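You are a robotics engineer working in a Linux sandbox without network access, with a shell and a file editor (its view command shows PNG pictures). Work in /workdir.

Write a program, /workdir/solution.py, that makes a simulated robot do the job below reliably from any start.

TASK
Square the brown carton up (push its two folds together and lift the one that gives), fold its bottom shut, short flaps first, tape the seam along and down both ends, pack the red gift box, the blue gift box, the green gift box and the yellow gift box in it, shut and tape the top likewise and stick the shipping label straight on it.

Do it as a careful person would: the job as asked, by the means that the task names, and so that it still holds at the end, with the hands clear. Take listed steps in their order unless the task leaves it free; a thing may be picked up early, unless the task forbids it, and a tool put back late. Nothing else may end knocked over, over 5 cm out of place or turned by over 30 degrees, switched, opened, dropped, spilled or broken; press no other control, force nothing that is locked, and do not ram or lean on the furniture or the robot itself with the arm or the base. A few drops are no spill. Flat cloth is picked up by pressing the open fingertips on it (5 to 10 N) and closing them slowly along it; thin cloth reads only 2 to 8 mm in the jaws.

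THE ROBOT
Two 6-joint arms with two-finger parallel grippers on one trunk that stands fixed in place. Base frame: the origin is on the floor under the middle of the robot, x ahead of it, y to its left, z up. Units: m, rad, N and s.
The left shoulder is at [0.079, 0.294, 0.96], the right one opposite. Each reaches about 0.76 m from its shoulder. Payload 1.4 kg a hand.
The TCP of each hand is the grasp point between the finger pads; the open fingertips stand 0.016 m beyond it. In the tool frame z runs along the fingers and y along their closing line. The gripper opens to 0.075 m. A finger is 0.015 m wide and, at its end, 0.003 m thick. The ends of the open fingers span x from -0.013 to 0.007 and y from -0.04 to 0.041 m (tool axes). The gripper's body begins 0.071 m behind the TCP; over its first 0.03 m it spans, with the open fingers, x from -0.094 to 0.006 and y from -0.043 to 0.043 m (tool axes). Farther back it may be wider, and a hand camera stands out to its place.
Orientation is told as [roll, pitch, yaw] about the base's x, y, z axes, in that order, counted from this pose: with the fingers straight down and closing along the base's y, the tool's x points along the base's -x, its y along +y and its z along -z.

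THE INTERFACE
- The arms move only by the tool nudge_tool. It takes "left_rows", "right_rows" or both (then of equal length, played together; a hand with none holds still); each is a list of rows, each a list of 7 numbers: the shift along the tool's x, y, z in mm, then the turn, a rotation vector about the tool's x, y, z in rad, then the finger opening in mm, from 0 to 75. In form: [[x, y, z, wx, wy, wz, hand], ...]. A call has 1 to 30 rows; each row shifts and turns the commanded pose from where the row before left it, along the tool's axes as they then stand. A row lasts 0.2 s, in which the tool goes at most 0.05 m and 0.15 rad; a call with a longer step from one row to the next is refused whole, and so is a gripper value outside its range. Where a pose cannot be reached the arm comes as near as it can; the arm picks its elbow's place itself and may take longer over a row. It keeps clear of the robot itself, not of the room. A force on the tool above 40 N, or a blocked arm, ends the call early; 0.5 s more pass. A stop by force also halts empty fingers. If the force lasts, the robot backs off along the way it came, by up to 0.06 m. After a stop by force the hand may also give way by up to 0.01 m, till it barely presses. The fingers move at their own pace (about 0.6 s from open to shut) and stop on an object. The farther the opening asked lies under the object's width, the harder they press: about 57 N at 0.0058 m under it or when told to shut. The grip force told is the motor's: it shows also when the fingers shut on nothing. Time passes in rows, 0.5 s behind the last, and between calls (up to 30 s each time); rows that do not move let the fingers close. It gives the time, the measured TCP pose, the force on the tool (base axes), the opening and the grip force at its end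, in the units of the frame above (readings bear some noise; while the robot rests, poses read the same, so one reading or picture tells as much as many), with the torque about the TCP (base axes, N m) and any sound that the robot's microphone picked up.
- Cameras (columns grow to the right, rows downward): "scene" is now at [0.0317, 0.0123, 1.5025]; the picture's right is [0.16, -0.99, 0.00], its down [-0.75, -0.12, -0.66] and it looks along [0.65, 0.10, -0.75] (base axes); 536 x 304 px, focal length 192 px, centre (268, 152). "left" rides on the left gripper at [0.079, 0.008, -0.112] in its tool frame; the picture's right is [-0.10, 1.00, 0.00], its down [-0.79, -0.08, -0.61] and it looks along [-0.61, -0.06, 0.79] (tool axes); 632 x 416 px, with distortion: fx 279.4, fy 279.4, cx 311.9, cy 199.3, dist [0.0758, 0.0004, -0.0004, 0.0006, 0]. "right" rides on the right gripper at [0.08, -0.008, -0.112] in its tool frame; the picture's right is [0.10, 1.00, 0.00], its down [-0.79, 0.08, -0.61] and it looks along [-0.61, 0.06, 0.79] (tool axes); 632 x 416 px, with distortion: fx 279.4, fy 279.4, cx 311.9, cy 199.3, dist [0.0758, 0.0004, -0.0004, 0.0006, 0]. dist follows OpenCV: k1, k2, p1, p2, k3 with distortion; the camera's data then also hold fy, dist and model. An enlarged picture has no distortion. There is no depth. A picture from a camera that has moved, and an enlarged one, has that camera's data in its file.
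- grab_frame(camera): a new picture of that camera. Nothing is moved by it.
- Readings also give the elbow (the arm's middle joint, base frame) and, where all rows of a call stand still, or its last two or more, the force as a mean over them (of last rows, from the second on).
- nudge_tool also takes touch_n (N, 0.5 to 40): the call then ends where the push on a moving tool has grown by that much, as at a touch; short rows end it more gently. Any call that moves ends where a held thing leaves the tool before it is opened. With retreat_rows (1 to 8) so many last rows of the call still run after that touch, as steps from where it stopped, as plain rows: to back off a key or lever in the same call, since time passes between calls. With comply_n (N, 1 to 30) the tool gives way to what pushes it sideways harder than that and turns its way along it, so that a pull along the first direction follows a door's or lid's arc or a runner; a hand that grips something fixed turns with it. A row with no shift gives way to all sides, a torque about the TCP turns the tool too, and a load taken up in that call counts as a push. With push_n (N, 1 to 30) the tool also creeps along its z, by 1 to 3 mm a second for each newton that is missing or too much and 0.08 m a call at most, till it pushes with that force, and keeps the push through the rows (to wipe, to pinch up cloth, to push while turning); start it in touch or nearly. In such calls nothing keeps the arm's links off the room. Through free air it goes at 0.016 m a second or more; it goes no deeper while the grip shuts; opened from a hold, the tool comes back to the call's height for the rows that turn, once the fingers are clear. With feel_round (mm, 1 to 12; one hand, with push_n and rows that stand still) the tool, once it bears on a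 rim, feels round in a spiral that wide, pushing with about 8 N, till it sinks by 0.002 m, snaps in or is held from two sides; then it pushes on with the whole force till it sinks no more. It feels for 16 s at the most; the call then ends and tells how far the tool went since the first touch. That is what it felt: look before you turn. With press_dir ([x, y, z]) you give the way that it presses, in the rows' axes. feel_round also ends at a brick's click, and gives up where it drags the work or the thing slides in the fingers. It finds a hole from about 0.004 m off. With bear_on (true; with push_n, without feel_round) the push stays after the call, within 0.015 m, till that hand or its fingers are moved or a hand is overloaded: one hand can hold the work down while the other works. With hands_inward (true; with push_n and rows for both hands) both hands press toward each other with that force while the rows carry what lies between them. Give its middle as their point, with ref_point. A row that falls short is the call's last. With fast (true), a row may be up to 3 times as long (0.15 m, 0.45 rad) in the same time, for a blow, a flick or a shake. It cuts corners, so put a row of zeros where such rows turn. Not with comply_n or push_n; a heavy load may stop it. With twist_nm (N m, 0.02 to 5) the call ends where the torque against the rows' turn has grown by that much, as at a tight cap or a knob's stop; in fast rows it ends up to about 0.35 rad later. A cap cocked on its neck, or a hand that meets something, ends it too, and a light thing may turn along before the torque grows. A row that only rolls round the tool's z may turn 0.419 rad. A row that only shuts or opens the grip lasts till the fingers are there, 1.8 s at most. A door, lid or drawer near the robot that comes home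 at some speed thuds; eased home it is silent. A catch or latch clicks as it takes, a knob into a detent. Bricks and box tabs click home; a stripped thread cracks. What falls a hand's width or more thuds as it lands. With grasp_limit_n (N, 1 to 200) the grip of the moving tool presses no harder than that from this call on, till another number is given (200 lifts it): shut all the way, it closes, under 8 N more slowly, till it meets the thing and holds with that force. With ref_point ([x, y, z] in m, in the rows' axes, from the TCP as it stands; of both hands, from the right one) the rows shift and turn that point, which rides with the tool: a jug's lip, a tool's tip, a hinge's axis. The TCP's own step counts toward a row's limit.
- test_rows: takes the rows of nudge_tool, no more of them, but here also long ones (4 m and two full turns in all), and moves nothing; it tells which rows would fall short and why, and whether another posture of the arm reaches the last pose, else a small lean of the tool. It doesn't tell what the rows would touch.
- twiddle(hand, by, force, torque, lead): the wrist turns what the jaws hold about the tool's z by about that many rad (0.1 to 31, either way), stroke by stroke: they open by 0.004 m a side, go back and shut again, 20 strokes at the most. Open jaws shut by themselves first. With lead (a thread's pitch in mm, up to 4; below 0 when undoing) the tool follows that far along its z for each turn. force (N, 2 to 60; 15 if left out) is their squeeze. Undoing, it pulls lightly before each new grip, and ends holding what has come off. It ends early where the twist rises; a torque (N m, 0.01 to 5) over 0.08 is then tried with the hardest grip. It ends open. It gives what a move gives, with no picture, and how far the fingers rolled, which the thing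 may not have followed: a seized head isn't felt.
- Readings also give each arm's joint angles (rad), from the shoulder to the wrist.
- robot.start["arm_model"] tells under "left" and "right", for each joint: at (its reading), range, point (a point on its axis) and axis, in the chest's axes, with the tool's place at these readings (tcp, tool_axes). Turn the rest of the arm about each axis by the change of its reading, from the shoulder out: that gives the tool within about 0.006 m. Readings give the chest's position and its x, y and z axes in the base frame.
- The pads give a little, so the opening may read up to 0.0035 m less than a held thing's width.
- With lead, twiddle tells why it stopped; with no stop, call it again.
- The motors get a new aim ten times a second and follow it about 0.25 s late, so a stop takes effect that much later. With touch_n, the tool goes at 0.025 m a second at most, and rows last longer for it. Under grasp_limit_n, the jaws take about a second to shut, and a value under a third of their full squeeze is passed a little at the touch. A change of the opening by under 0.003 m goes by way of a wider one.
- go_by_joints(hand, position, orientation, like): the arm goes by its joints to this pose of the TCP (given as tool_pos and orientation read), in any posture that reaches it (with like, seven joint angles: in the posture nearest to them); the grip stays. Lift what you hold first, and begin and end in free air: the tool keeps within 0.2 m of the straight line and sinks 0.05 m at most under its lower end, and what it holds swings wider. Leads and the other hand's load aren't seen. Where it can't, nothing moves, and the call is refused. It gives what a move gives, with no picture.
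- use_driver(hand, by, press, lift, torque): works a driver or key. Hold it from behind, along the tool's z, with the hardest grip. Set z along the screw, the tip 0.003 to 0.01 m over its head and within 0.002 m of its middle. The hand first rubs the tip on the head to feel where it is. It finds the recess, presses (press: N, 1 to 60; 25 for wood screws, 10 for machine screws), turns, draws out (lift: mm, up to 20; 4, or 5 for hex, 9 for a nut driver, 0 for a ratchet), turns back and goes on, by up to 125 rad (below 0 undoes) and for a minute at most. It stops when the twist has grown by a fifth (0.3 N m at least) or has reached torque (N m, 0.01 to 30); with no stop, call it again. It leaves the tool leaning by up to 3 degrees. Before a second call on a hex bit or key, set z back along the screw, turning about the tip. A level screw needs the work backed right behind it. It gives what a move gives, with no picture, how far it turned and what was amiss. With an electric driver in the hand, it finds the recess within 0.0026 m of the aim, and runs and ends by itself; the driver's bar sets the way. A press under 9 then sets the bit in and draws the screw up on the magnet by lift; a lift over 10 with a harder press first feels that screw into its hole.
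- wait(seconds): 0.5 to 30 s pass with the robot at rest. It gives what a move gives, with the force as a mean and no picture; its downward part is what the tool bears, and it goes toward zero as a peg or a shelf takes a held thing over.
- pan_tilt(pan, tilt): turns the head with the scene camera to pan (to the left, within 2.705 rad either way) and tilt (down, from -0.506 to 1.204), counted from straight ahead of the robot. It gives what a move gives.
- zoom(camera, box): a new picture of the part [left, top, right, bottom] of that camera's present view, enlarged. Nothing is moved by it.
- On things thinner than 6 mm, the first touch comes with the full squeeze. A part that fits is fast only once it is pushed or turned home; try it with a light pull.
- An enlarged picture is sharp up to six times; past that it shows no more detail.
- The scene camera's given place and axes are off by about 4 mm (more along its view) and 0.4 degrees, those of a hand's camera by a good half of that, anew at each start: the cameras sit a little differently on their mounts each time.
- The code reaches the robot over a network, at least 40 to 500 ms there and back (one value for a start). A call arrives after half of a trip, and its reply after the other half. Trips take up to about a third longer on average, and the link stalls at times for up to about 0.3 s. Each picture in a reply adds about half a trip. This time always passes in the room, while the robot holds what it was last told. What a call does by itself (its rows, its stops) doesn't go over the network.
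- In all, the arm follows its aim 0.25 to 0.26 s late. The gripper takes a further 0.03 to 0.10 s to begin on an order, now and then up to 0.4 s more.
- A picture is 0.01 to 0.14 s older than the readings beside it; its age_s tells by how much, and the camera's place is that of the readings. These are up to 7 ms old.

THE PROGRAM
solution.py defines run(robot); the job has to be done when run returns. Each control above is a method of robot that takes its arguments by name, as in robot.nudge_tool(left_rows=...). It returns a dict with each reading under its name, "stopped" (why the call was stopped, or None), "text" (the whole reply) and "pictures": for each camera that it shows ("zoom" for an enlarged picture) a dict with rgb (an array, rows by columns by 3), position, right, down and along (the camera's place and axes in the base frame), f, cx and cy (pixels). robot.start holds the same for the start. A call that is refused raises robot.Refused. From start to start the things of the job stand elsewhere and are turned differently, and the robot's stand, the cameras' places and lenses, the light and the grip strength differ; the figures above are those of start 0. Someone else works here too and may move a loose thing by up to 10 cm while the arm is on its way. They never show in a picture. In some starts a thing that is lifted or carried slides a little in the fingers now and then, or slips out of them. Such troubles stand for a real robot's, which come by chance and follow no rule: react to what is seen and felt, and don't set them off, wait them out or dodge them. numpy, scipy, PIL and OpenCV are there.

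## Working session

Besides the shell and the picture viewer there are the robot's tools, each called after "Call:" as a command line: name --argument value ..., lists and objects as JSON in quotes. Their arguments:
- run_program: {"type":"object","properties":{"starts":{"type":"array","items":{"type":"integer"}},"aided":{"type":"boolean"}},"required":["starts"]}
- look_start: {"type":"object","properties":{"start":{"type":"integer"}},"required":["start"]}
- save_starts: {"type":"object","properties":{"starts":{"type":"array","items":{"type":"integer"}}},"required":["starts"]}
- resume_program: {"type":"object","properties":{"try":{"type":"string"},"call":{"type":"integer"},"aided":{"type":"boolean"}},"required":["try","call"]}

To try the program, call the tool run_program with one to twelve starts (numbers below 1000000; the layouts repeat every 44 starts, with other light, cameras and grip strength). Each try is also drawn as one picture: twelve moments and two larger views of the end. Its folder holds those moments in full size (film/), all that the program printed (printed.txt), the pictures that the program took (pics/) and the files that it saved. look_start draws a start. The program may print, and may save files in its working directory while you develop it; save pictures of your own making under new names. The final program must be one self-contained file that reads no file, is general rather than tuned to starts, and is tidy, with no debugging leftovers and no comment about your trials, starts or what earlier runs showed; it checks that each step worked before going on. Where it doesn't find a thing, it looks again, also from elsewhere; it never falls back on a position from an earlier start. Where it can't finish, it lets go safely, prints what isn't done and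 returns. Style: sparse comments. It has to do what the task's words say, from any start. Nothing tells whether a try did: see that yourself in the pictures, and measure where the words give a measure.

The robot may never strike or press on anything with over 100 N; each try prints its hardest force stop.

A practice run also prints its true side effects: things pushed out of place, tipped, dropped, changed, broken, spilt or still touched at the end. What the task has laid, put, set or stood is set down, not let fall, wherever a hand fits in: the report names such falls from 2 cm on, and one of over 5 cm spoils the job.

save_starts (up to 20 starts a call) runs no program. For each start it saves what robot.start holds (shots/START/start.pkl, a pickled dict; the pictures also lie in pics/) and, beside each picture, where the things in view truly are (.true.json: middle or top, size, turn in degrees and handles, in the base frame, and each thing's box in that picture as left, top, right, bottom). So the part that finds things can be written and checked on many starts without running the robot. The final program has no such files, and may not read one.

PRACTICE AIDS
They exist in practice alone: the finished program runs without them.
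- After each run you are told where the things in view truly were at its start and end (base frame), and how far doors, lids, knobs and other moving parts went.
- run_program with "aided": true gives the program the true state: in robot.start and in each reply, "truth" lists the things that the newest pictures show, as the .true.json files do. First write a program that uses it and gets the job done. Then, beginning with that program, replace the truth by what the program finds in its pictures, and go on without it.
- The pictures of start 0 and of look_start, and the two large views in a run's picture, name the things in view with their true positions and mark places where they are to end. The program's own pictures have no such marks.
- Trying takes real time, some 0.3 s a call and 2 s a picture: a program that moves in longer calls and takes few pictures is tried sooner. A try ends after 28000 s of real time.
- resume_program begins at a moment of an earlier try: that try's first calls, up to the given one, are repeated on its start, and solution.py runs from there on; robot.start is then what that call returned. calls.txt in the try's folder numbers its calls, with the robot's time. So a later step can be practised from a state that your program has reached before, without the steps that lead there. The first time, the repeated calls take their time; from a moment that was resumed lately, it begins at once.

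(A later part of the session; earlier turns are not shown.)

View /workdir/m.png

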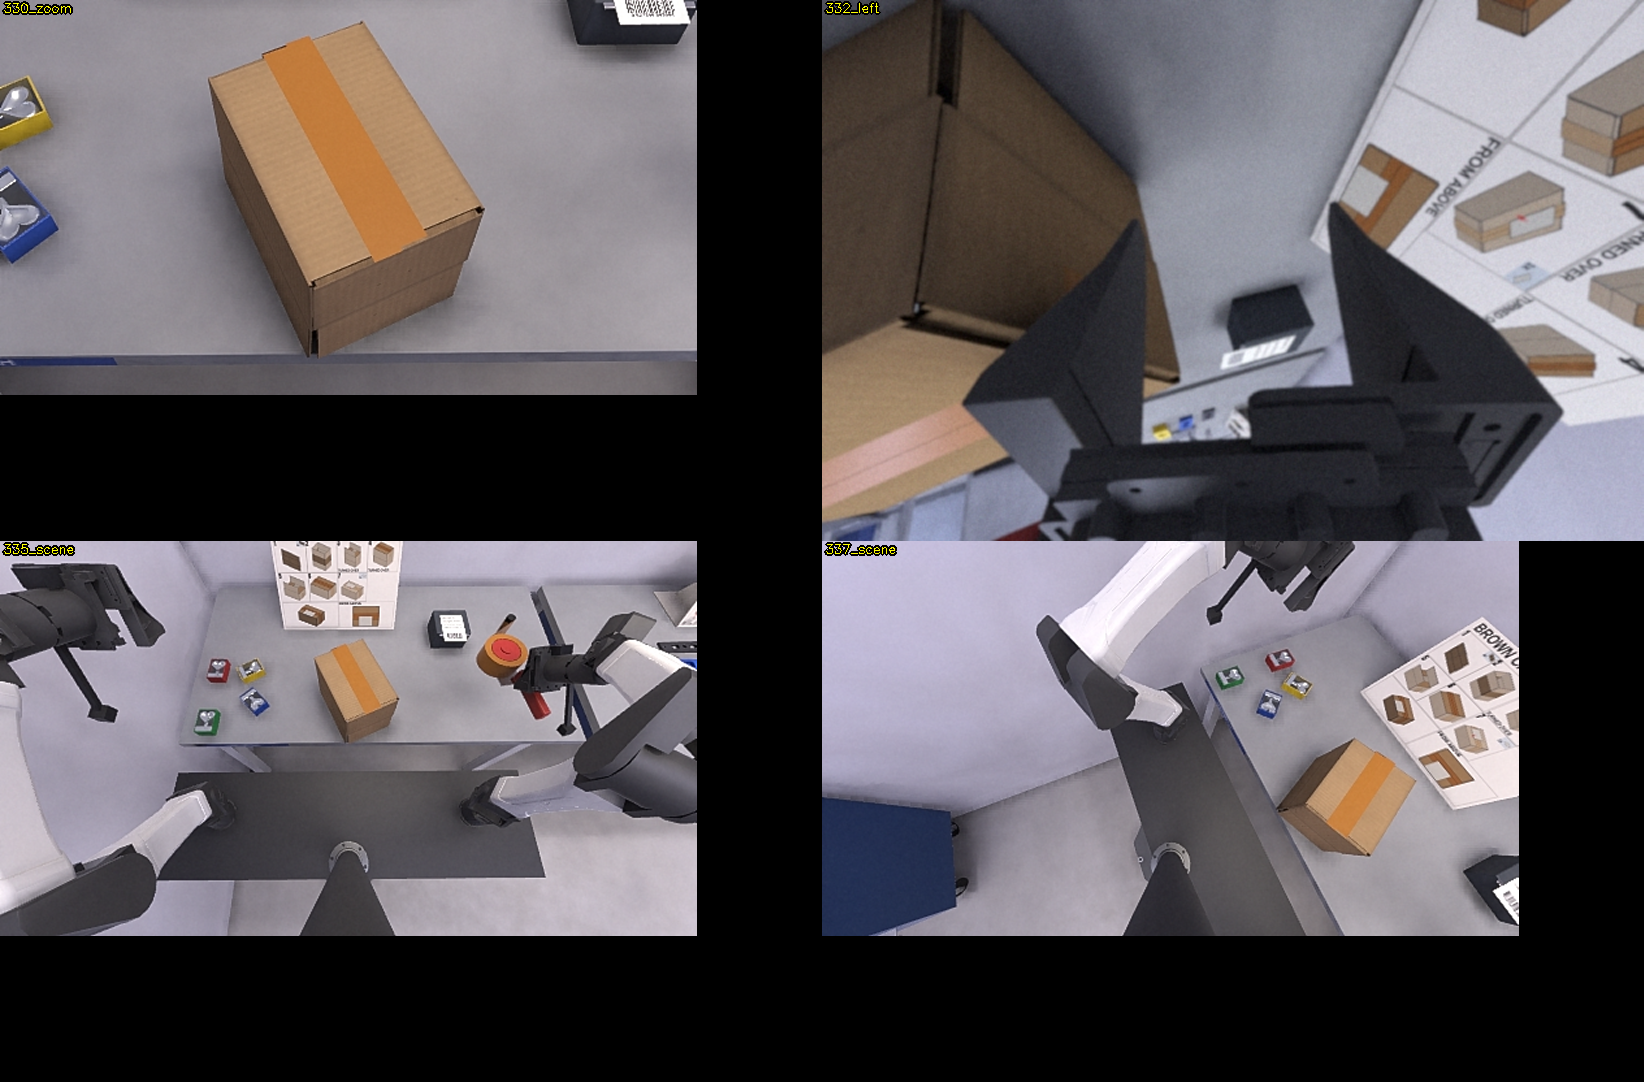

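```bash
cd /workdir && ls . src dev && wc -l src/* && cat src/p1_geometry.py
```

```text
.:
dev
m.png
m2.png
pics
runs
shots
solution.py
src
start0

dev:
a1.py
a2.py
a3.py
a4.py
base0.py
c1.py
c10.py
c11.py
c2.py
c3.py
c4.py
c5.py
c6.py
c7.py
c8.py
c9.py
core.py
debug.py
e1.py
e10.py
e11.py
e12.py
e13.py
e14.py
e15.py
e16.py
e2.py
e3.py
e4.py
e5.py
e6.py
e7.py
e8.py
e9.py
ec.py
fake.py
k1.py
k2.py
k3.py
k4.py
kin.py
last.sh
lib.py
mk.sh
mont.py
n.sh
sim.py
sim.sh
sub.py
tools.py
x1.py
x2.py
x3.py
x4.py
x5.py

src:
p1_geometry.py
p2_motion.py
p3_vision.py
p4_eyes.py
p5_job.py
p6_gifts.py
p7_fold.py
p8_tape.py
p9_job.py
  210 src/p1_geometry.py
  200 src/p2_motion.py
  202 src/p3_vision.py
  185 src/p4_eyes.py
  100 src/p5_job.py
  123 src/p6_gifts.py
  203 src/p7_fold.py
   58 src/p8_tape.py
    6 src/p9_job.py
 1287 total
"""Erects a carton, tapes its bottom, packs four gift boxes, tapes its top and labels it."""
import itertools

import cv2
import numpy as np
from scipy.ndimage import map_coordinates, median_filter
from scipy.optimize import least_squares
from scipy.spatial.transform import Rotation

TABLE = 0.74
X, Y, Z = np.eye(3)
DOWN = np.diag([-1.0, 1.0, -1.0])
SIDE = {"left": 1.0, "right": -1.0}
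rad, deg, norm = np.radians, np.degrees, np.linalg.norm


class Trouble(Exception):
    pass


# ---------------------------------------------------------------- geometry

def vec(*v):
    return np.array(v, float)


def unit(v):
    return np.asarray(v, float) / norm(v)


def sin(degrees):
    return np.sin(rad(degrees))


def cos(degrees):
    return np.cos(rad(degrees))


def wrap(degrees, period=360):
    return (degrees + period / 2) % period - period / 2


def turn(vector):
    return cv2.Rodrigues(np.array(vector, float))[0]


def turn_of(R):
    return Rotation.from_matrix(R).as_rotvec()


def rot(axis, degrees):
    return turn(unit(axis) * rad(degrees))


def axes(z, x):
    z = unit(z)
    x = unit(x - z * (z @ x))
    return np.column_stack([x, np.cross(z, x), z])


def pose(p=(0, 0, 0), R=np.eye(3)):
    T = np.eye(4)
    T[:3, :3], T[:3, 3] = R, p
    return T


def small(x):
    return pose(x[:3], turn(x[3:6]))


def level(x, y, z, yaw):
    return pose([x, y, z], rot(Z, yaw))


def yaw_of(T):
    return deg(np.arctan2(T[1, 0], T[0, 0]))


def inv(T):
    return pose(-T[:3, :3].T @ T[:3, 3], T[:3, :3].T)


def apply(T, points):
    return np.asarray(points, float) @ T[:3, :3].T + T[:3, 3]


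def shifted(T, d):
    return pose(T[:3, 3] + d, T[:3, :3])


def raised(T, height):
    return shifted(T, max(0.0, height - T[2, 3]) * Z)


def slid(T, x):
    """T moved on the table by x[0], x[1] and turned about its own origin by x[2] degrees."""
    return pose(T[:3, 3] + [x[0], x[1], 0], rot(Z, x[2]) @ T[:3, :3])


def apart(A, B):
    return norm(A[:3, 3] - B[:3, 3]), deg(norm(turn_of(A[:3, :3].T @ B[:3, :3])))


def blend(A, B, s):
    return pose(A[:3, 3] + s * (B[:3, 3] - A[:3, 3]), A[:3, :3] @ turn(turn_of(A[:3, :3].T @ B[:3, :3]) * s))


def block(low, high):
    return np.array(list(itertools.product(*zip(low, high))), float)


def grid(xs, ys, z=0.0, count=15):
    return np.array([[x, y, z] for x in np.linspace(*xs, count) for y in np.linspace(*ys, count)])


def drum(x, y, radius, low, high):
    return np.array([[x + radius * cos(a), y + radius * sin(a), z] for a in range(0, 360, 15) for z in (low, high)])


def both(f):
    return {side: f(side) for side in SIDE}


# ---------------------------------------------------------------- kinematics

LIMITS = np.array([[-2.583, 3.019], [-1.535, 2.059], [0.45, 3.054], [-1.535, 1.535], [0.035, 3.106], [-2.059, 2.059]])
FINGERTIP = vec(-0.003, 0, 0.016)


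def tip(p, R):
    """The TCP pose that puts the fingertips at p."""
    return pose(p, R) @ pose(-FINGERTIP)


def resting(p, R, jaw=0):
    """The TCP pose with the fingertips over p and their lowest corner at its height."""
    return shifted(tip(p, R), abs(R[2, :2]) @ [0.01, 0.003 + jaw / 2000] * Z)


def joints_for(side, T):
    s = SIDE[side]
    wrist = apply(T, [-0.044, 0, -0.1663]) - [0.06, 0.3 * s, 0.96]
    yaw = np.arctan2(wrist[1], wrist[0])
    M = turn(-yaw * Z) @ T[:3, :3] @ DOWN
    pitch, roll, spin = np.arctan2(M[0, 2], M[2, 2]), -np.arcsin(np.clip(M[1, 2], -1, 1)), np.arctan2(M[1, 0], M[1, 1])
    r = np.hypot(wrist[0], wrist[1]) - 0.02 + 0.074 * np.sin(pitch)
    h = wrist[2] + 0.074 * np.cos(pitch)
    d, a, b = np.hypot(r, h), 0.264, 0.2522
    bend = np.arccos(np.clip((d * d - a * a - b * b) / (2 * a * b), -1, 1))
    shoulder = np.arctan2(r, h) - np.arctan2(b * np.sin(bend), a + b * np.cos(bend))
    elbow = bend + 0.2402
    return vec(-s * yaw, shoulder, elbow, pitch + np.pi - shoulder - elbow, np.pi / 2 + s * roll, s * spin)


def links(side, q):
    """Frames of the upper arm, the forearm, the wrist and the TCP."""
    s = SIDE[side]
    upper = pose([0.06, 0.3 * s, 0.96], turn(-s * q[0] * Z)) @ pose([0.02, 0, 0], turn(q[1] * Y))
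    fore = upper @ pose([0, 0, 0.264], turn((q[2] - np.pi / 2) * Y))
    wrist = fore @ pose([0.245, 0, 0.06], turn((q[3] - np.pi / 2) * Y))
    hand = wrist @ pose([0, 0, -0.074], turn(s * (q[4] - np.pi / 2) * X) @ turn(s * q[5] * Z) @ DOWN)
    return upper, fore, wrist, hand @ pose([0.044, 0, 0.1663])


def fk(side, q):
    return links(side, q)[-1]


def jacobian(side, q):
    T = fk(side, q)
    changes = [(fk(side, q + d) - T) / 1e-5 for d in np.eye(6) * 1e-5]
    return np.array([np.r_[D[:3, 3], (D[:3, :3] @ T[:3, :3].T)[[2, 0, 1], [1, 2, 0]]] for D in changes]).T


def balls(T, *runs):
    """Rows of (x, y, z, radius) along straight runs, each given by its two ends and a count."""
    rows = np.concatenate([np.linspace(a, b, n) for a, b, n in runs]) / 1000
    return np.column_stack([apply(T, rows[:, :3]), rows[:, 3]])


def hand_balls(side, T, jaw):
    runs = [((-44, 0, -110, 34), (-44, 0, -200, 36), 4), ((-5, 0, -150, 9), (70, 8 * SIDE[side], -125, 9), 6),
            ((88, 8 * SIDE[side], -122, 16),) * 2 + (1,), ((-12, 0, -86, 20), (-76, 0, -86, 20), 3)]
    for s in (-1, 1):
        y = s * jaw / 2
        runs += [((2, y + 2 * s, 11, 5), (-6, y + 13 * s, -62, 14), 6), ((-9, y + 2 * s, 11, 5), (-62, y + 9 * s, -62, 12), 7),
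                 ((-12, 27 * s, -86, 20), (-76, 27 * s, -86, 20), 3)]
    return balls(T, *runs)


def arm_balls(side, T, jaw):
    upper, fore, wrist, _ = links(side, joints_for(side, T))
    return np.concatenate([hand_balls(side, T, jaw), balls(wrist, ((0, 0, 0, 42), (42, 0, -74, 42), 3)),
                           balls(fore, ((10, 0, 50, 46), (245, 0, 60, 36), 8)), balls(upper, ((0, 0, 0, 48), (0, 0, 264, 48), 7))])


def gap(a, b):
    return np.min(norm(a[:, None, :3] - b[:, :3], axis=-1) - a[:, 3:] - b[:, 3])


def room(spheres, blocks):
    """The least distance from spheres or points to blocks."""
    least = 1.0
    for corners in blocks:
        edges = corners[[4, 2, 1]] - corners[0]
        size = norm(edges, axis=1)
        d = abs((spheres[:, :3] - corners.mean(0)) @ (edges.T / size)) - size / 2
        least = min(least, np.min(norm(np.maximum(d, 0), axis=1) + np.minimum(d.max(1), 0) - spheres[:, 3:].sum(1)))
    return least
```

```bash
cd /workdir && cat src/p2_motion.py
```

```text
# ---------------------------------------------------------------- motion

STIFFNESS = vec(80, 80, 80, 10, 10, 10)
FRICTION = vec(6.5, 7, 7, 24, 19, 15) / 1000
PLAY = 0.002


class Arm:
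    """Turns wanted poses and pushes into commands for soft joints with friction, play and false zeros."""

    def __init__(self, side, reading):
        self.side = side
        self.base, self.offset = np.eye(4), np.zeros(6)
        self.q, self.slack = np.zeros(6), np.zeros(6)
        self.jaw = 75.0
        self.bear()
        self.take(reading)
        self.rebase()

    def bear(self, weight=0.0, weight_at=FINGERTIP, push_at=FINGERTIP):
        self.weight, self.weight_at, self.push_at = weight, weight_at, push_at

    def take(self, reading):
        R = Rotation.from_euler("xyz", reading[self.side + "_orientation"]).as_matrix() @ DOWN
        self.told = pose(reading[self.side + "_tool_pos"], R)
        q = joints_for(self.side, self.told)
        self.q, self.slack = q, np.clip(self.slack + self.q - q, -PLAY, PLAY)
        self.force = np.array(reading[self.side + "_wrist_force"])
        self.width = reading[self.side + "_width"] * 1000

    @property
    def at(self):
        return self.base @ fk(self.side, self.q + self.slack + self.offset)

    @property
    def end(self):
        return apply(self.at, self.push_at)

    @property
    def miss(self):
        return self.end - apply(self.goal, self.push_at)

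    def joints(self, T):
        return joints_for(self.side, inv(self.base) @ T) - self.offset

    def margin(self, *poses):
        q = np.array([self.joints(T) for T in poses])
        x, _, z = np.transpose([apply(T, [0.09, 0, -0.122]) for T in poses])
        camera_off_trunk = np.maximum(x - 0.185, z - 0.97).min()
        return min(np.min(q - LIMITS[:, 0]), np.min(LIMITS[:, 1] - q), 6 * camera_off_trunk)

    def eased(self, T, spare=0.1):
        """The pose itself, or the least pitched one with the same fingertip place that the arm can take."""
        across = turn(-SIDE[self.side] * self.joints(T)[0] * Z) @ Y
        for angle in sorted(range(-70, 41, 2), key=abs):
            other = tip(apply(T, FINGERTIP), rot(across, angle) @ T[:3, :3])
            if self.margin(other) > spare:
                return other
        return T

    def rebase(self, slack=True):
        self.command, self.goal = self.told if slack else self.aim(self.q, self.push), self.at
        if slack:
            self.lead, self.push = np.zeros(6), np.zeros(3)

    def give(self, q, push):
        R = fk(self.side, q)[:3, :3]
        lift = self.weight * Z
        wrench = np.r_[push + lift, np.cross(R @ self.push_at, push) + np.cross(R @ self.weight_at, lift)]
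        return jacobian(self.side, q).T @ wrench / STIFFNESS if wrench.any() else np.zeros(6)

    def aim(self, q, push):
        """The command for these joint angles. The friction of shoulder and elbow grows with what they bear."""
        upper, *frames = links(self.side, q)
        reach = np.array([(T - upper)[:3, 3] for T in frames]) @ np.cross(upper[:3, 1], Z)
        give = self.give(q, push)
        borne = vec(0, reach @ [0.15, 0.19, 0.07] - give[1], 0.07 - give[2], 0, 0, 0)
        return fk(self.side, np.clip(q + give + self.lead * (FRICTION + 0.19 * abs(borne)), LIMITS[:, 0] + 0.01, LIMITS[:, 1] - 0.01))

    def row(self, T, push, relax=False):
        q = self.joints(T)
        step = q - self.joints(self.goal)
        self.lead = np.zeros(6) if relax else np.clip(self.lead + np.clip(step / 0.003, -0.7, 0.7), -1, 1)
        d = inv(self.command) @ self.aim(q, push)
        d = blend(np.eye(4), d, 1 / max(1.0, norm(d[:3, 3]) / 0.049, norm(turn_of(d[:3, :3])) / 0.148))
        self.command, self.goal, self.push = self.command @ d, T, push
        return [*(d[:3, 3] * 1000).tolist(), *turn_of(d[:3, :3]).tolist(), self.jaw]


def as_paths(left, right):
    return {s: [p] if isinstance(p, np.ndarray) else list(p) for s, p in zip(SIDE, (left, right)) if p is not None}


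class Body:
    def __init__(self, robot):
        self.robot = robot
        self.arms = both(lambda s: Arm(s, robot.start))
        self.left, self.right = self.arms.values()
        self.heard, self.wall = "", 0.48

    def send(self, rows, **options):
        count = len(next(iter(rows.values())))
        size = int(np.ceil(count / np.ceil(count / 30)))
        for k in range(0, count, size):
            reply = self.robot.nudge_tool(**{s + "_rows": r[k:k + size] for s, r in rows.items()}, **options)
            self.heard += " ".join(line for line in reply["text"].split("\n") if line.startswith("heard"))
            for arm in self.arms.values():
                arm.take(reply)
            if reply["stopped"] or "out of reach" in reply["text"]:
                slack = "is now the measured" in reply["text"]
                for s in SIDE if slack else rows:
                    self.arms[s].rebase(slack)
                return False
        return True

    def move(self, left=None, right=None, speed=0.1, spin=30, jaw=None, push=None, rest=0, exact=False, **options):
        """Runs one or both hands through their poses, each pushing (N, base axes) as given for them."""
        paths = as_paths(left, right)
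        steps = {s: [self.arms[s].goal] for s in paths}
        pushes = {s: [self.arms[s].push] for s in paths}
        for k in range(max(map(len, paths.values()))):
            legs = {s: (steps[s][-1], p[min(k, len(p) - 1)]) for s, p in paths.items()}
            wanted = {s: np.atleast_2d((push or {}).get(s, np.zeros(3)))[:k + 1][-1] for s in paths}
            seconds = max(max(*np.divide(apart(*legs[s]), (speed, spin)), norm(wanted[s] - pushes[s][-1]) / 18) for s in paths)
            n = max(1, int(np.ceil(seconds / 0.2 - 1e-6)))
            for s in paths:
                steps[s] += [blend(*legs[s], (i + 1) / n) for i in range(n)]
                pushes[s] += list(np.linspace(pushes[s][-1], wanted[s], n + 1)[1:])
        for s in paths:
            if self.arms[s].margin(*steps[s]) < min(0, self.arms[s].margin(steps[s][0])) - 0.05:
                raise Trouble(f"the {s} hand cannot reach its work")
        rows = {}
        for s in paths:
            arm = self.arms[s]
            if jaw is not None:
                arm.jaw = float(jaw[s] if isinstance(jaw, dict) else jaw)
            rows[s] = [arm.row(T, f) for T, f in zip(steps[s][1:], pushes[s][1:])]
            rows[s] += [arm.row(arm.goal, arm.push) for _ in range(rest + 2 * exact)]
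            if exact:
                rows[s].append(arm.row(arm.goal, arm.push, relax=True))
        return self.send(rows, **options)

    def rub(self, press, left=None, right=None, drag=0.6, tolerance=0.004, **options):
        """Moves hands that press down on something, making up at each pose for what friction has held them back."""
        paths = as_paths(left, right)
        count = len(next(iter(paths.values())))
        lead = {s: (self.arms[s].at - p[0])[2, 3] * Z for s, p in paths.items()}
        pull = {}
        for k in range(count + 2):
            goals = {s: p[min(k, count - 1)] for s, p in paths.items()}
            for s in paths if k < count else ():
                way = (goals[s] - self.arms[s].at)[:3, 3] * [1, 1, 0]
                pull[s] = drag * way / max(norm(way), 0.008)
            if not self.move(**{s: shifted(goals[s], lead[s]) for s in paths}, push={s: press * (pull[s] - Z) for s in paths}, **options):
                return
            misses = {s: self.arms[s].end - apply(goals[s], self.arms[s].push_at) for s in paths}
            lead = {s: np.r_[np.clip(lead[s][:2] - 0.8 * misses[s][:2], -0.04, 0.04), max(misses[s][2], 0)] for s in paths}
            if k >= count - 1 and max(norm(miss[:2]) for miss in misses.values()) < tolerance:
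                return

    def swing(self, left=None, right=None, speed=0.2, **options):
        """Free travel: the TCP goes straight from pose to pose while the wrist joints turn evenly."""
        paths = as_paths(left, right)
        steps = {s: [self.arms[s].goal] for s in paths}
        for k in range(max(map(len, paths.values()))):
            legs = {s: (steps[s][-1], p[min(k, len(p) - 1)]) for s, p in paths.items()}
            ends = {s: [joints_for(s, T) for T in legs[s]] for s in paths}
            n = 1 + int(max(max(norm(ends[s][1] - ends[s][0]) / 0.13, apart(*legs[s])[0] / speed / 0.18) for s in paths))
            for s, t in itertools.product(paths, np.linspace(0, 1, n + 1)[1:]):
                by_joints = fk(s, ends[s][0] + t * (ends[s][1] - ends[s][0]))
                straight = pose(blend(*legs[s], t)[:3, 3], by_joints[:3, :3])
                spare = min(0.06, self.arms[s].margin(*legs[s]))
                steps[s].append(legs[s][1] if t == 1 else self.arms[s].eased(self.off_wall(s, straight), spare))
        return self.move(**{s: p[1:] for s, p in steps.items()}, speed=speed, spin=41, **options)

    def off_wall(self, side, T):
        return shifted(T, min(0, self.wall - 0.012 - max(hand_balls(side, T, 75) @ [0, 1, 0, 1])) * Y)

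    def hop(self, height, left=None, right=None, **options):
        """Free travel by way of a height."""
        ways = {s: [self.arms[s].eased(raised(T, height)) for T in (self.arms[s].goal, p[0])] + p for s, p in as_paths(left, right).items()}
        return self.swing(**ways, **options)

    def settle(self, *sides, tolerance=0.002):
        for _ in range(2):
            rows = {}
            for s in sides:
                arm = self.arms[s]
                if norm(arm.miss) > tolerance:
                    arm.lead = np.clip((arm.joints(arm.goal) - arm.q) / 0.003, -1, 1)
                    rows[s] = [arm.row(arm.goal, arm.push, relax=k == 3) for k in range(4)]
            if rows:
                self.send(rows)

    def grip(self, side, jaw, **options):
        self.arms[side].jaw = float(jaw)
        self.send({side: [[0.0] * 6 + [float(jaw)]] * 3}, **options)
        return self.arms[side].width
```

```bash
cd /workdir && cat src/p3_vision.py src/p4_eyes.py
```

```text
# ---------------------------------------------------------------- vision

TINTS = {"card": (29, 14, 0.2), "tape": (31, 11, 0.55), "red": (-4, 16, 0.3), "yellow": (53, 11, 0.3),
         "green": (138, 40, 0.22), "blue": (221, 20, 0.33)}


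def white_of(rgb):
    pixels = rgb[::4, ::4].reshape(-1, 3).astype(float)
    pixels = pixels[(pixels.min(1) > 0.68 * pixels.max(1)) & (pixels.max(1) < 250) & (pixels.mean(1) > 60)]
    return np.median(pixels / pixels.mean(1, keepdims=True), 0) if len(pixels) > 50 else np.ones(3)


def sample(image, px):
    return map_coordinates(image, [px[..., 1] - 0.5, px[..., 0] - 0.5], order=1, mode="nearest", output=float)


def fill(image, px, value=1):
    hull = cv2.convexHull(np.clip(px, -3000, 3000).astype(np.float32))
    cv2.fillConvexPoly(image, np.round((hull - 0.5) * 8).astype(np.int32), value, shift=3)


def patches(mask):
    found = cv2.findContours(mask, cv2.RETR_EXTERNAL, cv2.CHAIN_APPROX_NONE)[0]
    return [contour for contour in sorted(found, key=cv2.contourArea, reverse=True) if len(contour) > 11]


class View:
    """A picture without distortion or colour cast, with its camera and the pixels that the arms hide."""

    def __init__(self, picture, white):
        R = Rotation.from_matrix(np.column_stack([picture[k] for k in ("right", "down", "along")])).as_matrix()
        self.T = pose(picture["position"], R)
        self.focal, self.centre = vec(picture["f"], picture.get("fy", picture["f"])), vec(picture["cx"], picture["cy"])
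        self.rgb = (picture["rgb"] / white).astype(np.float32)
        self.hidden = self.blank()
        if "dist" in picture:
            K = np.array([[self.focal[0], 0, self.centre[0]], [0, self.focal[1], self.centre[1]], [0, 0, 1]])
            grid = cv2.initUndistortRectifyMap(K, vec(*picture["dist"]), None, K, self.rgb.shape[1::-1], cv2.CV_32FC1)
            self.rgb = cv2.remap(self.rgb, *grid, cv2.INTER_LINEAR, borderMode=cv2.BORDER_REPLICATE)
            self.hidden = cv2.remap(self.hidden, *grid, cv2.INTER_NEAREST, borderValue=1)
        self.rgb = cv2.GaussianBlur(self.rgb, (0, 0), 0.6)

    def blank(self):
        return np.zeros(self.rgb.shape[:2], np.uint8)

    def project(self, points):
        p = apply(inv(self.T), points)
        return p[..., :2] / np.maximum(p[..., 2:], 0.01) * self.focal + self.centre

    def on_level(self, px, z):
        xy = (np.asarray(px, float) - self.centre) / self.focal
        ray = np.concatenate([xy, np.ones_like(xy[..., :1])], -1) @ self.T[:3, :3].T
        return self.T[:3, 3] + ray * (z - self.T[2, 3]) / np.minimum(ray[..., 2:], -0.01)

    def shows(self, px):
        return (px > 8).all(-1) & (px < vec(*self.rgb.shape[1::-1]) - 8).all(-1) & (sample(self.hidden, px) == 0)

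    def hide(self, spheres):
        for p, radius, px in zip(apply(inv(self.T), spheres[:, :3]), spheres[:, 3], self.project(spheres[:, :3])):
            if p[2] > 0.04:
                cv2.circle(self.hidden, (int(px[0]), int(px[1])), int(self.focal[0] * (radius + 0.004) / p[2]), 1, -1)

    def tint(self, name):
        *manner, colour = name.split()
        hue, saturation, value = cv2.split(cv2.cvtColor(self.rgb, cv2.COLOR_RGB2HSV))
        if colour == "paper":
            mask = (saturation < 0.2) & (value > np.percentile(value, (50, 99.7)).mean())
        else:
            middle, spread, least = TINTS[colour]
            saturation *= 1 + 0.8 * ("faint" in manner)
            mask = (abs(wrap(hue - middle)) < spread) & (saturation > least) & (saturation * value > (22 if colour == "blue" else 12))
        if "lit" in manner and mask.any():
            mask &= value > 0.62 * np.median(value[mask])
        mask = mask.astype(np.uint8)
        if "whole" in manner:
            for contour in patches(cv2.dilate(mask, None, iterations=3)):
                cv2.fillConvexPoly(mask, cv2.convexHull(contour), 1)
            mask = cv2.erode(mask, None, iterations=3)
        return mask

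    def blobs(self, name, z, least=1):
        """The patches of a colour, largest first, each as its outline on the level z."""
        mask = cv2.morphologyEx(self.tint(name), cv2.MORPH_OPEN, cv2.getStructuringElement(cv2.MORPH_ELLIPSE, (least, least)))
        return [self.on_level(contour[:, 0] + 0.5, z) for contour in patches(mask)]

    def cover(self, parts):
        image = self.blank()
        for part in parts:
            fill(image, self.project(part))
        return image

    def outline(self, parts):
        """Visible points on the outline of convex parts, as weights of their corners, with outward normals."""
        corners = np.concatenate(parts)
        px, weights, normals, first = self.project(corners), [], [], 0
        for part in parts:
            ring = first + cv2.convexHull(px[first:first + len(part)].astype(np.float32), returnPoints=False)[:, 0]
            first += len(part)
            for i, j in zip(ring, np.roll(ring, -1)):
                n = min(int(norm(px[j] - px[i]) / 6 + 0.4), 60)
                for t in (np.arange(n) + 0.5) / max(n, 1):
                    weights.append(np.bincount([i, j], [1 - t, t], len(corners)))
                    normals.append(unit(px[j] - px[i])[::-1] * [1, -1])
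        weights, normals = np.reshape(weights, (-1, len(corners))), np.reshape(normals, (-1, 2))
        at = self.project(weights @ corners)
        cover = self.cover(parts)
        keep = self.shows(at) & (sample(cover, at + 2 * normals) + sample(cover, at + 6 * normals) < 0.5)
        return weights[keep], normals[keep], at[keep]

    def match(self, parts, mask, reach):
        """Pairs outline points with the nearest place where the colour ends."""
        weights, normals, at = self.outline(parts)
        steps = np.arange(-reach - 3, reach + 3.1, 0.25)
        lines = at[:, None] + normals[:, None] * steps[:, None]
        inside = sample(mask, lines)
        colour = np.stack([sample(self.rgb[..., k], lines) for k in range(3)], -1)
        change = norm(colour[:, 9:-15] - colour[:, 15:-9], axis=-1) * (inside[:, :-24] - inside[:, 24:] > 0.5)
        change *= self.shows(lines[:, 24:]) * (1 - 0.3 * (steps[12:-12] / (reach + 6)) ** 2)
        found = change.max(1) > 6
        return weights[found], normals[found], (at + normals * steps[12 + change.argmax(1), None])[found], len(at)


def fit(targets, shape, spread, reaches=(14, 7, 3)):
    """Fits x so that, for each (view, colour) of targets, the convex parts in shape(x) end where that colour does.

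    Gives x and the share of the outlines that agrees."""
    x, masks = np.zeros(len(spread)), [view.tint(name) for view, name in targets]

    def misses(x):
        return np.concatenate([np.sum((view.project(w @ np.concatenate(parts)) - to) * n, 1)
                               for (view, _), parts, (w, n, to, _) in zip(targets, shape(x), pairs)])

    def cost(x):
        off = misses(x) / scale
        return np.r_[np.sign(off) * np.sqrt(np.log1p(off * off)) * 0.4, x / spread]

    for reach in reaches:
        scale = reach / 3
        pairs = [view.match(parts, mask, reach) for (view, _), parts, mask in zip(targets, shape(x), masks)]
        x = least_squares(cost, x, x_scale=spread, max_nfev=12).x
    return x, np.sum(abs(misses(x)) < 2) / max(sum(p[3] for p in pairs), 20)


def fit_on_table(view, model, T, reaches=(14, 7, 3)):
    """Slides and turns a model, given as convex parts by colour, from the pose T onto its picture."""
    x, share = fit([(view, name) for name in model], lambda x: placed(model, slid(T, x)), vec(0.03, 0.03, 15), reaches)
    return slid(T, x), share


def placed(model, T):
    return [[apply(T, part) for part in parts] for parts in model.values()]


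def rectangle(points, z):
    """Pose (x along the longer side) and size of the least rectangle round level points."""
    (x, y), (a, b), yaw = cv2.minAreaRect(points[:, :2].astype(np.float32))
    return level(x, y, z, wrap(yaw + 90 * (a < b), 180)), vec(max(a, b), min(a, b))


# ---------------------------------------------------------------- shapes

BOARD, FLAP = 0.0035, 0.0755
HALF = vec(0.11, 0.075)
HINGE = (0.042, 0.0455)
GIFT = vec(0.08, 0.056, 0.032)
GIFT_BLOCK = block(-GIFT / 2, GIFT / 2)
COLOURS = ("red", "blue", "green", "yellow")
LABEL = block((-0.057, -0.038, 0), (0.057, 0.038, 0))
LABEL_HEIGHT = TABLE + 0.075
FEEDER = block((-0.057, -0.06, -0.075), (0.085, 0.06, 0))
GUN_HEIGHT = TABLE + 0.029
ROLL, ROLLER = vec(0.037, 0.0085, 0.024), vec(0.1415, -0.0505, 0)
HANDLE = block((-0.151, -0.0285, -0.0135), (-0.023, -0.0075, 0.0135))
GUN = {"red": [HANDLE], "card": [drum(*ROLL[:2], 0.054, -ROLL[2], ROLL[2])]}
TAPE_RUN = np.array([[x, y, z] for x, y in ((0.085, 0.005), (0.133, -0.059), (0.15, -0.045)) for z in (-ROLL[2], ROLL[2])])
GUN_BLOCKS = np.array([HANDLE, block((-0.03, -0.046, -0.029), (0.091, 0.063, 0.029)), block((0.09, -0.063, -0.029), (0.155, -0.02, 0.029))])
FLAT_BLOCK = block((-0.122, -0.185, 0), (0.122, 0.185, 0.03))
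OPEN, SHUT = vec(0, 0, 0, 0), vec(90, 90, 90, 90)


def carton_parts(upper=OPEN, lower=OPEN, corner=90):
    """Four walls, four upper and four lower flaps, each in the order +x, +y, -x, -y. The seam runs along x."""
    slant = HALF[1] * vec(cos(corner), sin(corner), 0)
    walls, flaps = [], {1: [], -1: []}
    for k, (middle, along) in enumerate(((HALF[0] * X, slant), (slant, -X), (-HALF[0] * X, -slant), (-slant, X))):
        frame, half, hinge = pose(middle, axes(Z, along)) @ pose(-BOARD / 2 * Y), HALF[1 - k % 2], HINGE[k % 2]
        walls.append(apply(frame, block((-half, -BOARD / 2, -hinge), (half, BOARD / 2, hinge))))
        for end, angles in ((1, upper), (-1, lower)):
            flap = block((0.003 - half, -BOARD / 2, 0), (half - 0.003, BOARD / 2, end * FLAP))
            flaps[end].append(apply(frame @ pose(end * hinge * Z, rot(X, -end * angles[k])), flap))
    return np.array(walls + flaps[1] + flaps[-1])


def sheet(half, y0, z0, y1, z1):
    return np.array([[x, y, z] for x in (-half, half) for y, z in ((y0, z0), (y1, z1))]) / 1000


# The upper faces of the flat carton, from the table under its middle; its slots lie toward +y.
FLAT = np.array([sheet(121.5, -182, 12.3, 32, 12.3), sheet(45.5, -185, 12.3, 35, 12.3), sheet(118, 32, 12.3, 182, 7),
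                 sheet(42, 35, 12.3, 185, 7), sheet(121.5, 32, 3.5, 182, 3.5)])


# ---------------------------------------------------------------- finding things

def best(fits, least):
    T, share = max(fits, key=lambda found: found[1], default=(None, 0))
    return T if share >= least else None


def near_robot(p):
    return 0.1 < p[0] < 0.9 and abs(p[1]) < 0.75


def flat_in(view):
    fits = []
    for blob in view.blobs("card", TABLE + 0.008, 15)[:4]:
        T, size = rectangle(blob, TABLE)
        if size[0] > 0.3 and 0.17 < size[1] < 0.4:
            T = slid(T, (0, 0, 90))
            fits.append(fit_on_table(view, {"lit card": FLAT}, T))
    T = best(fits, 0.3)
    if T is None:
        return None

    def slots(T):
        lines = [[(x, y, 0.012) for x in (-0.11, -0.09, -0.07, 0.07, 0.09, 0.11)] for y in np.linspace(0.02, 0.05, 31)]
        light = sample(view.rgb[..., 0], view.project(apply(T, lines))).mean(1)
        return light.min() / np.median(light)

    return best([fit_on_table(view, {"lit card": FLAT}, min(T, slid(T, (0, 0, 180)), key=slots))], 0.45)


def carton_in(view, T, upper, lower):
    """The squared carton near the pose T: its pose, its corner angle and the angles of its upper flaps."""
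    def tried(T):
        shape = lambda x: [apply(slid(T, x), carton_parts(upper + x[4:], lower, 90 + x[3]))]
        x, share = fit([(view, "card")], shape, vec(0.03, 0.03, 15, 8, 6, 6, 6, 6), (30, 16, 8, 4))
        return (slid(T, x), 90 + x[3], upper + x[4:]), share

    fits = [tried(T)]
    if fits[0][1] < 0.75:
        for blob in view.blobs("card", T[2, 3], 15)[:1]:
            model = view.on_level(patches(view.cover(apply(T, carton_parts(upper, lower))))[0][:, 0], T[2, 3])
            fits += [tried(slid(T, (*(blob.mean(0) - model.mean(0))[:2], a))) for a in (0, -20, 20)]
    return best(fits, 0.55)


def gift_in(view, colour, floor=TABLE, where=lambda T: True):
    fits = []
    for name in ("whole " + colour, "whole faint " + colour):
        for blob in view.blobs(name, floor + GIFT[2] / 2)[:5]:
            T, size = rectangle(blob, floor + GIFT[2] / 2)
            if 0.05 < size[0] < 0.15 and 0.03 < size[1] < 0.12 and near_robot(T[:3, 3]) and where(T):
                reach = np.clip(0.014 * view.focal[0] / apart(T, view.T)[0], 4, 24)
                fits += [fit_on_table(view, {name: [GIFT_BLOCK]}, slid(T, (0, 0, a)), (reach, reach, reach / 2, 3)) for a in (0, 45, 90, 135)]
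    return best(fits, 0.55)


def gun_in(view):
    fits, red = [], [rectangle(blob, GUN_HEIGHT) for blob in view.blobs("red", GUN_HEIGHT + ROLL[2])[:8]]
    for (hub, size), (handle, length) in itertools.permutations(red, 2):
        d = (hub - handle)[:3, 3]
        if 0.06 < size[1] <= size[0] < 0.09 and length[0] > 0.09 and 0.1 < norm(d) < 0.18:
            T = level(*hub[:3, 3], deg(np.arctan2(d[1], d[0])) - 8) @ pose(-ROLL * [1, 1, 0])
            fits.append(fit_on_table(view, GUN, T))
    return best(fits, 0.35)


def held_gun_in(view, T, grasp):
    model = {"red": GUN["red"], "card": GUN["card"], "tape": GUN["card"] + [drum(*ROLLER[:2], 0.0125, -ROLL[2], ROLL[2]), TAPE_RUN]}
    moved = lambda x: T @ pose(grasp) @ small(x) @ pose(-grasp)
    x, share = fit([(view, name) for name in model], lambda x: placed(model, moved(x)), vec(0.002, 0.001, 0.003, 0.01, 0.04, 0.007), (16, 12, 7, 3))
    return best([(moved(x), share)], 0.2)


def label_in(view):
    def barcode(T):
        return sample(view.rgb[..., 1], view.project(apply(T, grid((-0.044, -0.028), (-0.022, 0.022))))).mean()

    fits = []
    for blob in view.blobs("paper", LABEL_HEIGHT)[:10]:
        T, size = rectangle(blob, LABEL_HEIGHT)
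        if norm(size - [0.114, 0.076]) < 0.03:
            fits.append(fit_on_table(view, {"whole paper": [LABEL]}, min(T, slid(T, (0, 0, 180)), key=barcode), (7, 3)))
    return best(fits, 0.6)


def leaflet_in(view, known):
    """The leaflet as a list of at most one block. Its drawings are the only brown that belongs to no known thing."""
    drawings = [blob for blob in view.blobs("card", TABLE, 3) if 0.5 < blob[:, 0].min() < 1.2 and abs(blob[:, 1].mean()) < 0.5
                and room(blob.mean(0)[None], known) > 0.05]
    if len(drawings) < 2:
        return []
    x, y, _ = np.concatenate(drawings).T
    return [apply(pose([x.min() - 0.035, y.mean(), TABLE], rot(Y, 25)), block((0, -0.26, 0), (0.05, 0.26, 0.3)))]


def table_edges_in(view, things):
    """The x of the table's front edge and the y of its left one: the first long straight steps beyond the things on it."""
    def first_step(xs, ys, axis):
        points = np.stack(np.broadcast_arrays(*np.meshgrid(xs, ys, indexing="ij"), TABLE), -1).swapaxes(0, axis)
        colour = np.stack([sample(view.rgb[..., k], view.project(points)) for k in range(3)], -1)
        change = np.median(colour[4:] - colour[:-4], axis=1)
        sharp = norm(change - median_filter(change, (17, 1)), axis=1)
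        return points[2 + np.argmax(sharp >= min(0.6 * sharp.max(), 6)), 0, axis]

    front = first_step(np.arange(things[:, 0].min() - 0.01, 0.15, -0.003), np.linspace(0.15, 0.45, 80), 0)
    return front, first_step(np.linspace(front, 0.55, 80), np.arange(max(0.42, things[:, 1].max()), 0.76, 0.003), 1)


def camera_mount(side):
    s = SIDE[side]
    return pose([0.0795, 0.008 * s, -0.112], axes(vec(-0.61, -0.06 * s, 0.79), vec(-0.1 * s, 1, 0)))


def viewpoints(arm, middle, other_arm, count=9):
    """Postures, as unlike each other as may be, in which a hand's camera looks at a point of the table."""
    s, mount, pool = SIDE[arm.side], camera_mount(arm.side), []
    for yaw, lean, pitch, far in itertools.product((-30, 0, 45, 90, 120), (0, 20, 40), (0, 20, 40), (0.26, 0.32, 0.38, 0.44)):
        T = pose(middle, rot(X, -s * lean) @ rot(Y, -pitch) @ rot(Z, -s * yaw) @ DOWN) @ pose(-apply(mount, far * unit([0, -0.25, 1])))
        if arm.margin(T) > 0.12 and (T @ mount)[2, 3] > TABLE + 0.5 * far:
            spheres = arm_balls(arm.side, T, 75)
            x, y, z, r = spheres.T
            if min(z - r) > TABLE + 0.1 and max(x + r) < 0.6 and max(s * y + r) < 0.45 and min(x[:40]) > 0.13 and gap(spheres, other_arm) > 0.06:
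                pool.append((arm.joints(T) * [2, 2, 1.5, 1, 1, 0.7], T))
    chosen = pool[:1]
    while len(chosen) < min(count, len(pool)):
        chosen.append(max(pool, key=lambda a: min(norm(a[0] - b[0]) for b in chosen)))
    return [T for _, T in sorted(chosen, key=lambda a: -a[0][5])]


class Eyes:
    def __init__(self, robot, body):
        self.robot, self.body = robot, body
        self.white = {name: white_of(picture["rgb"]) for name, picture in robot.start["pictures"].items()}
        self.error = {name: np.eye(4) for name in self.white}
        self.scene = None

    def view(self, picture, camera):
        view = View(picture, self.white[camera])
        if camera in SIDE:
            arm = self.body.arms[camera]
            view.q, view.mount = arm.q + arm.slack, inv(arm.told) @ view.T
            view.T = arm.at @ view.mount
        view.T = view.T @ self.error[camera]
        for side, arm in self.body.arms.items():
            view.hide(arm_balls(side, arm.at, arm.width))
        return view

    def look(self, camera="scene"):
        return self.view(self.robot.grab_frame(camera=camera)["pictures"][camera], camera)

    def face(self, pan=0.0, tilt=1.0):
        self.robot.pan_tilt(pan=pan, tilt=tilt)
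        self.scene = self.look()

    def zoom(self, points, border=0.05):
        size = vec(*self.scene.rgb.shape[1::-1])
        px = self.scene.project(np.reshape(points, (-1, 1, 3)) + block((-border, -border, 0), (border, border, 0)))
        low, high = px.min((0, 1)), px.max((0, 1))
        half = size / 2 * np.clip(np.max((high - low) / size), 1 / 6, 1)
        middle = np.clip((low + high) / 2, half, size - half)
        reply = self.robot.zoom(camera="scene", box=[*(middle - half).tolist(), *(middle + half).tolist()])
        return self.view(reply["pictures"]["zoom"], "scene")

    def calibrate_head(self, view, flat):
        """The flat carton's known size tells how the head camera really sits. Gives the carton's pose."""
        spread = vec(0.004, 0.004, 0.008, 0.007, 0.007, 0.007, 0.03, 0.03, 5)
        shape = lambda x: [apply(view.T @ inv(view.T @ small(x)) @ slid(flat, x[6:]), FLAT)]
        x, _ = fit([(view, "lit card")], shape, spread, (5, 3))
        self.error["scene"] = self.error["scene"] @ small(x)
        return slid(flat, x[6:])

    def calibrate_arm(self, arm, views, flat):
        """Finds an arm's joint zeros, base and camera mount from its own pictures of the flat carton."""
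        shoulder = pose([0.06, 0.3 * SIDE[arm.side], 0.96])
        base = lambda x: shoulder @ small(x[6:]) @ inv(shoulder)
        camera = lambda view, x: base(x) @ fk(arm.side, view.q + x[:6]) @ view.mount @ small(x[12:])
        spread = np.repeat([0.015, 0.04, 0.008, 0.015, 0.0015, 0.003], 3)
        x, share = fit([(view, "lit card") for view in views],
                       lambda x: [apply(view.T @ inv(camera(view, x)) @ flat, FLAT) for view in views], spread, (40, 30, 16, 8, 4, 3))
        if share > 0.6:
            arm.offset, arm.base, self.error[arm.side] = x[:6], base(x), small(x[12:])
            arm.goal = arm.at
        return share > 0.6
```

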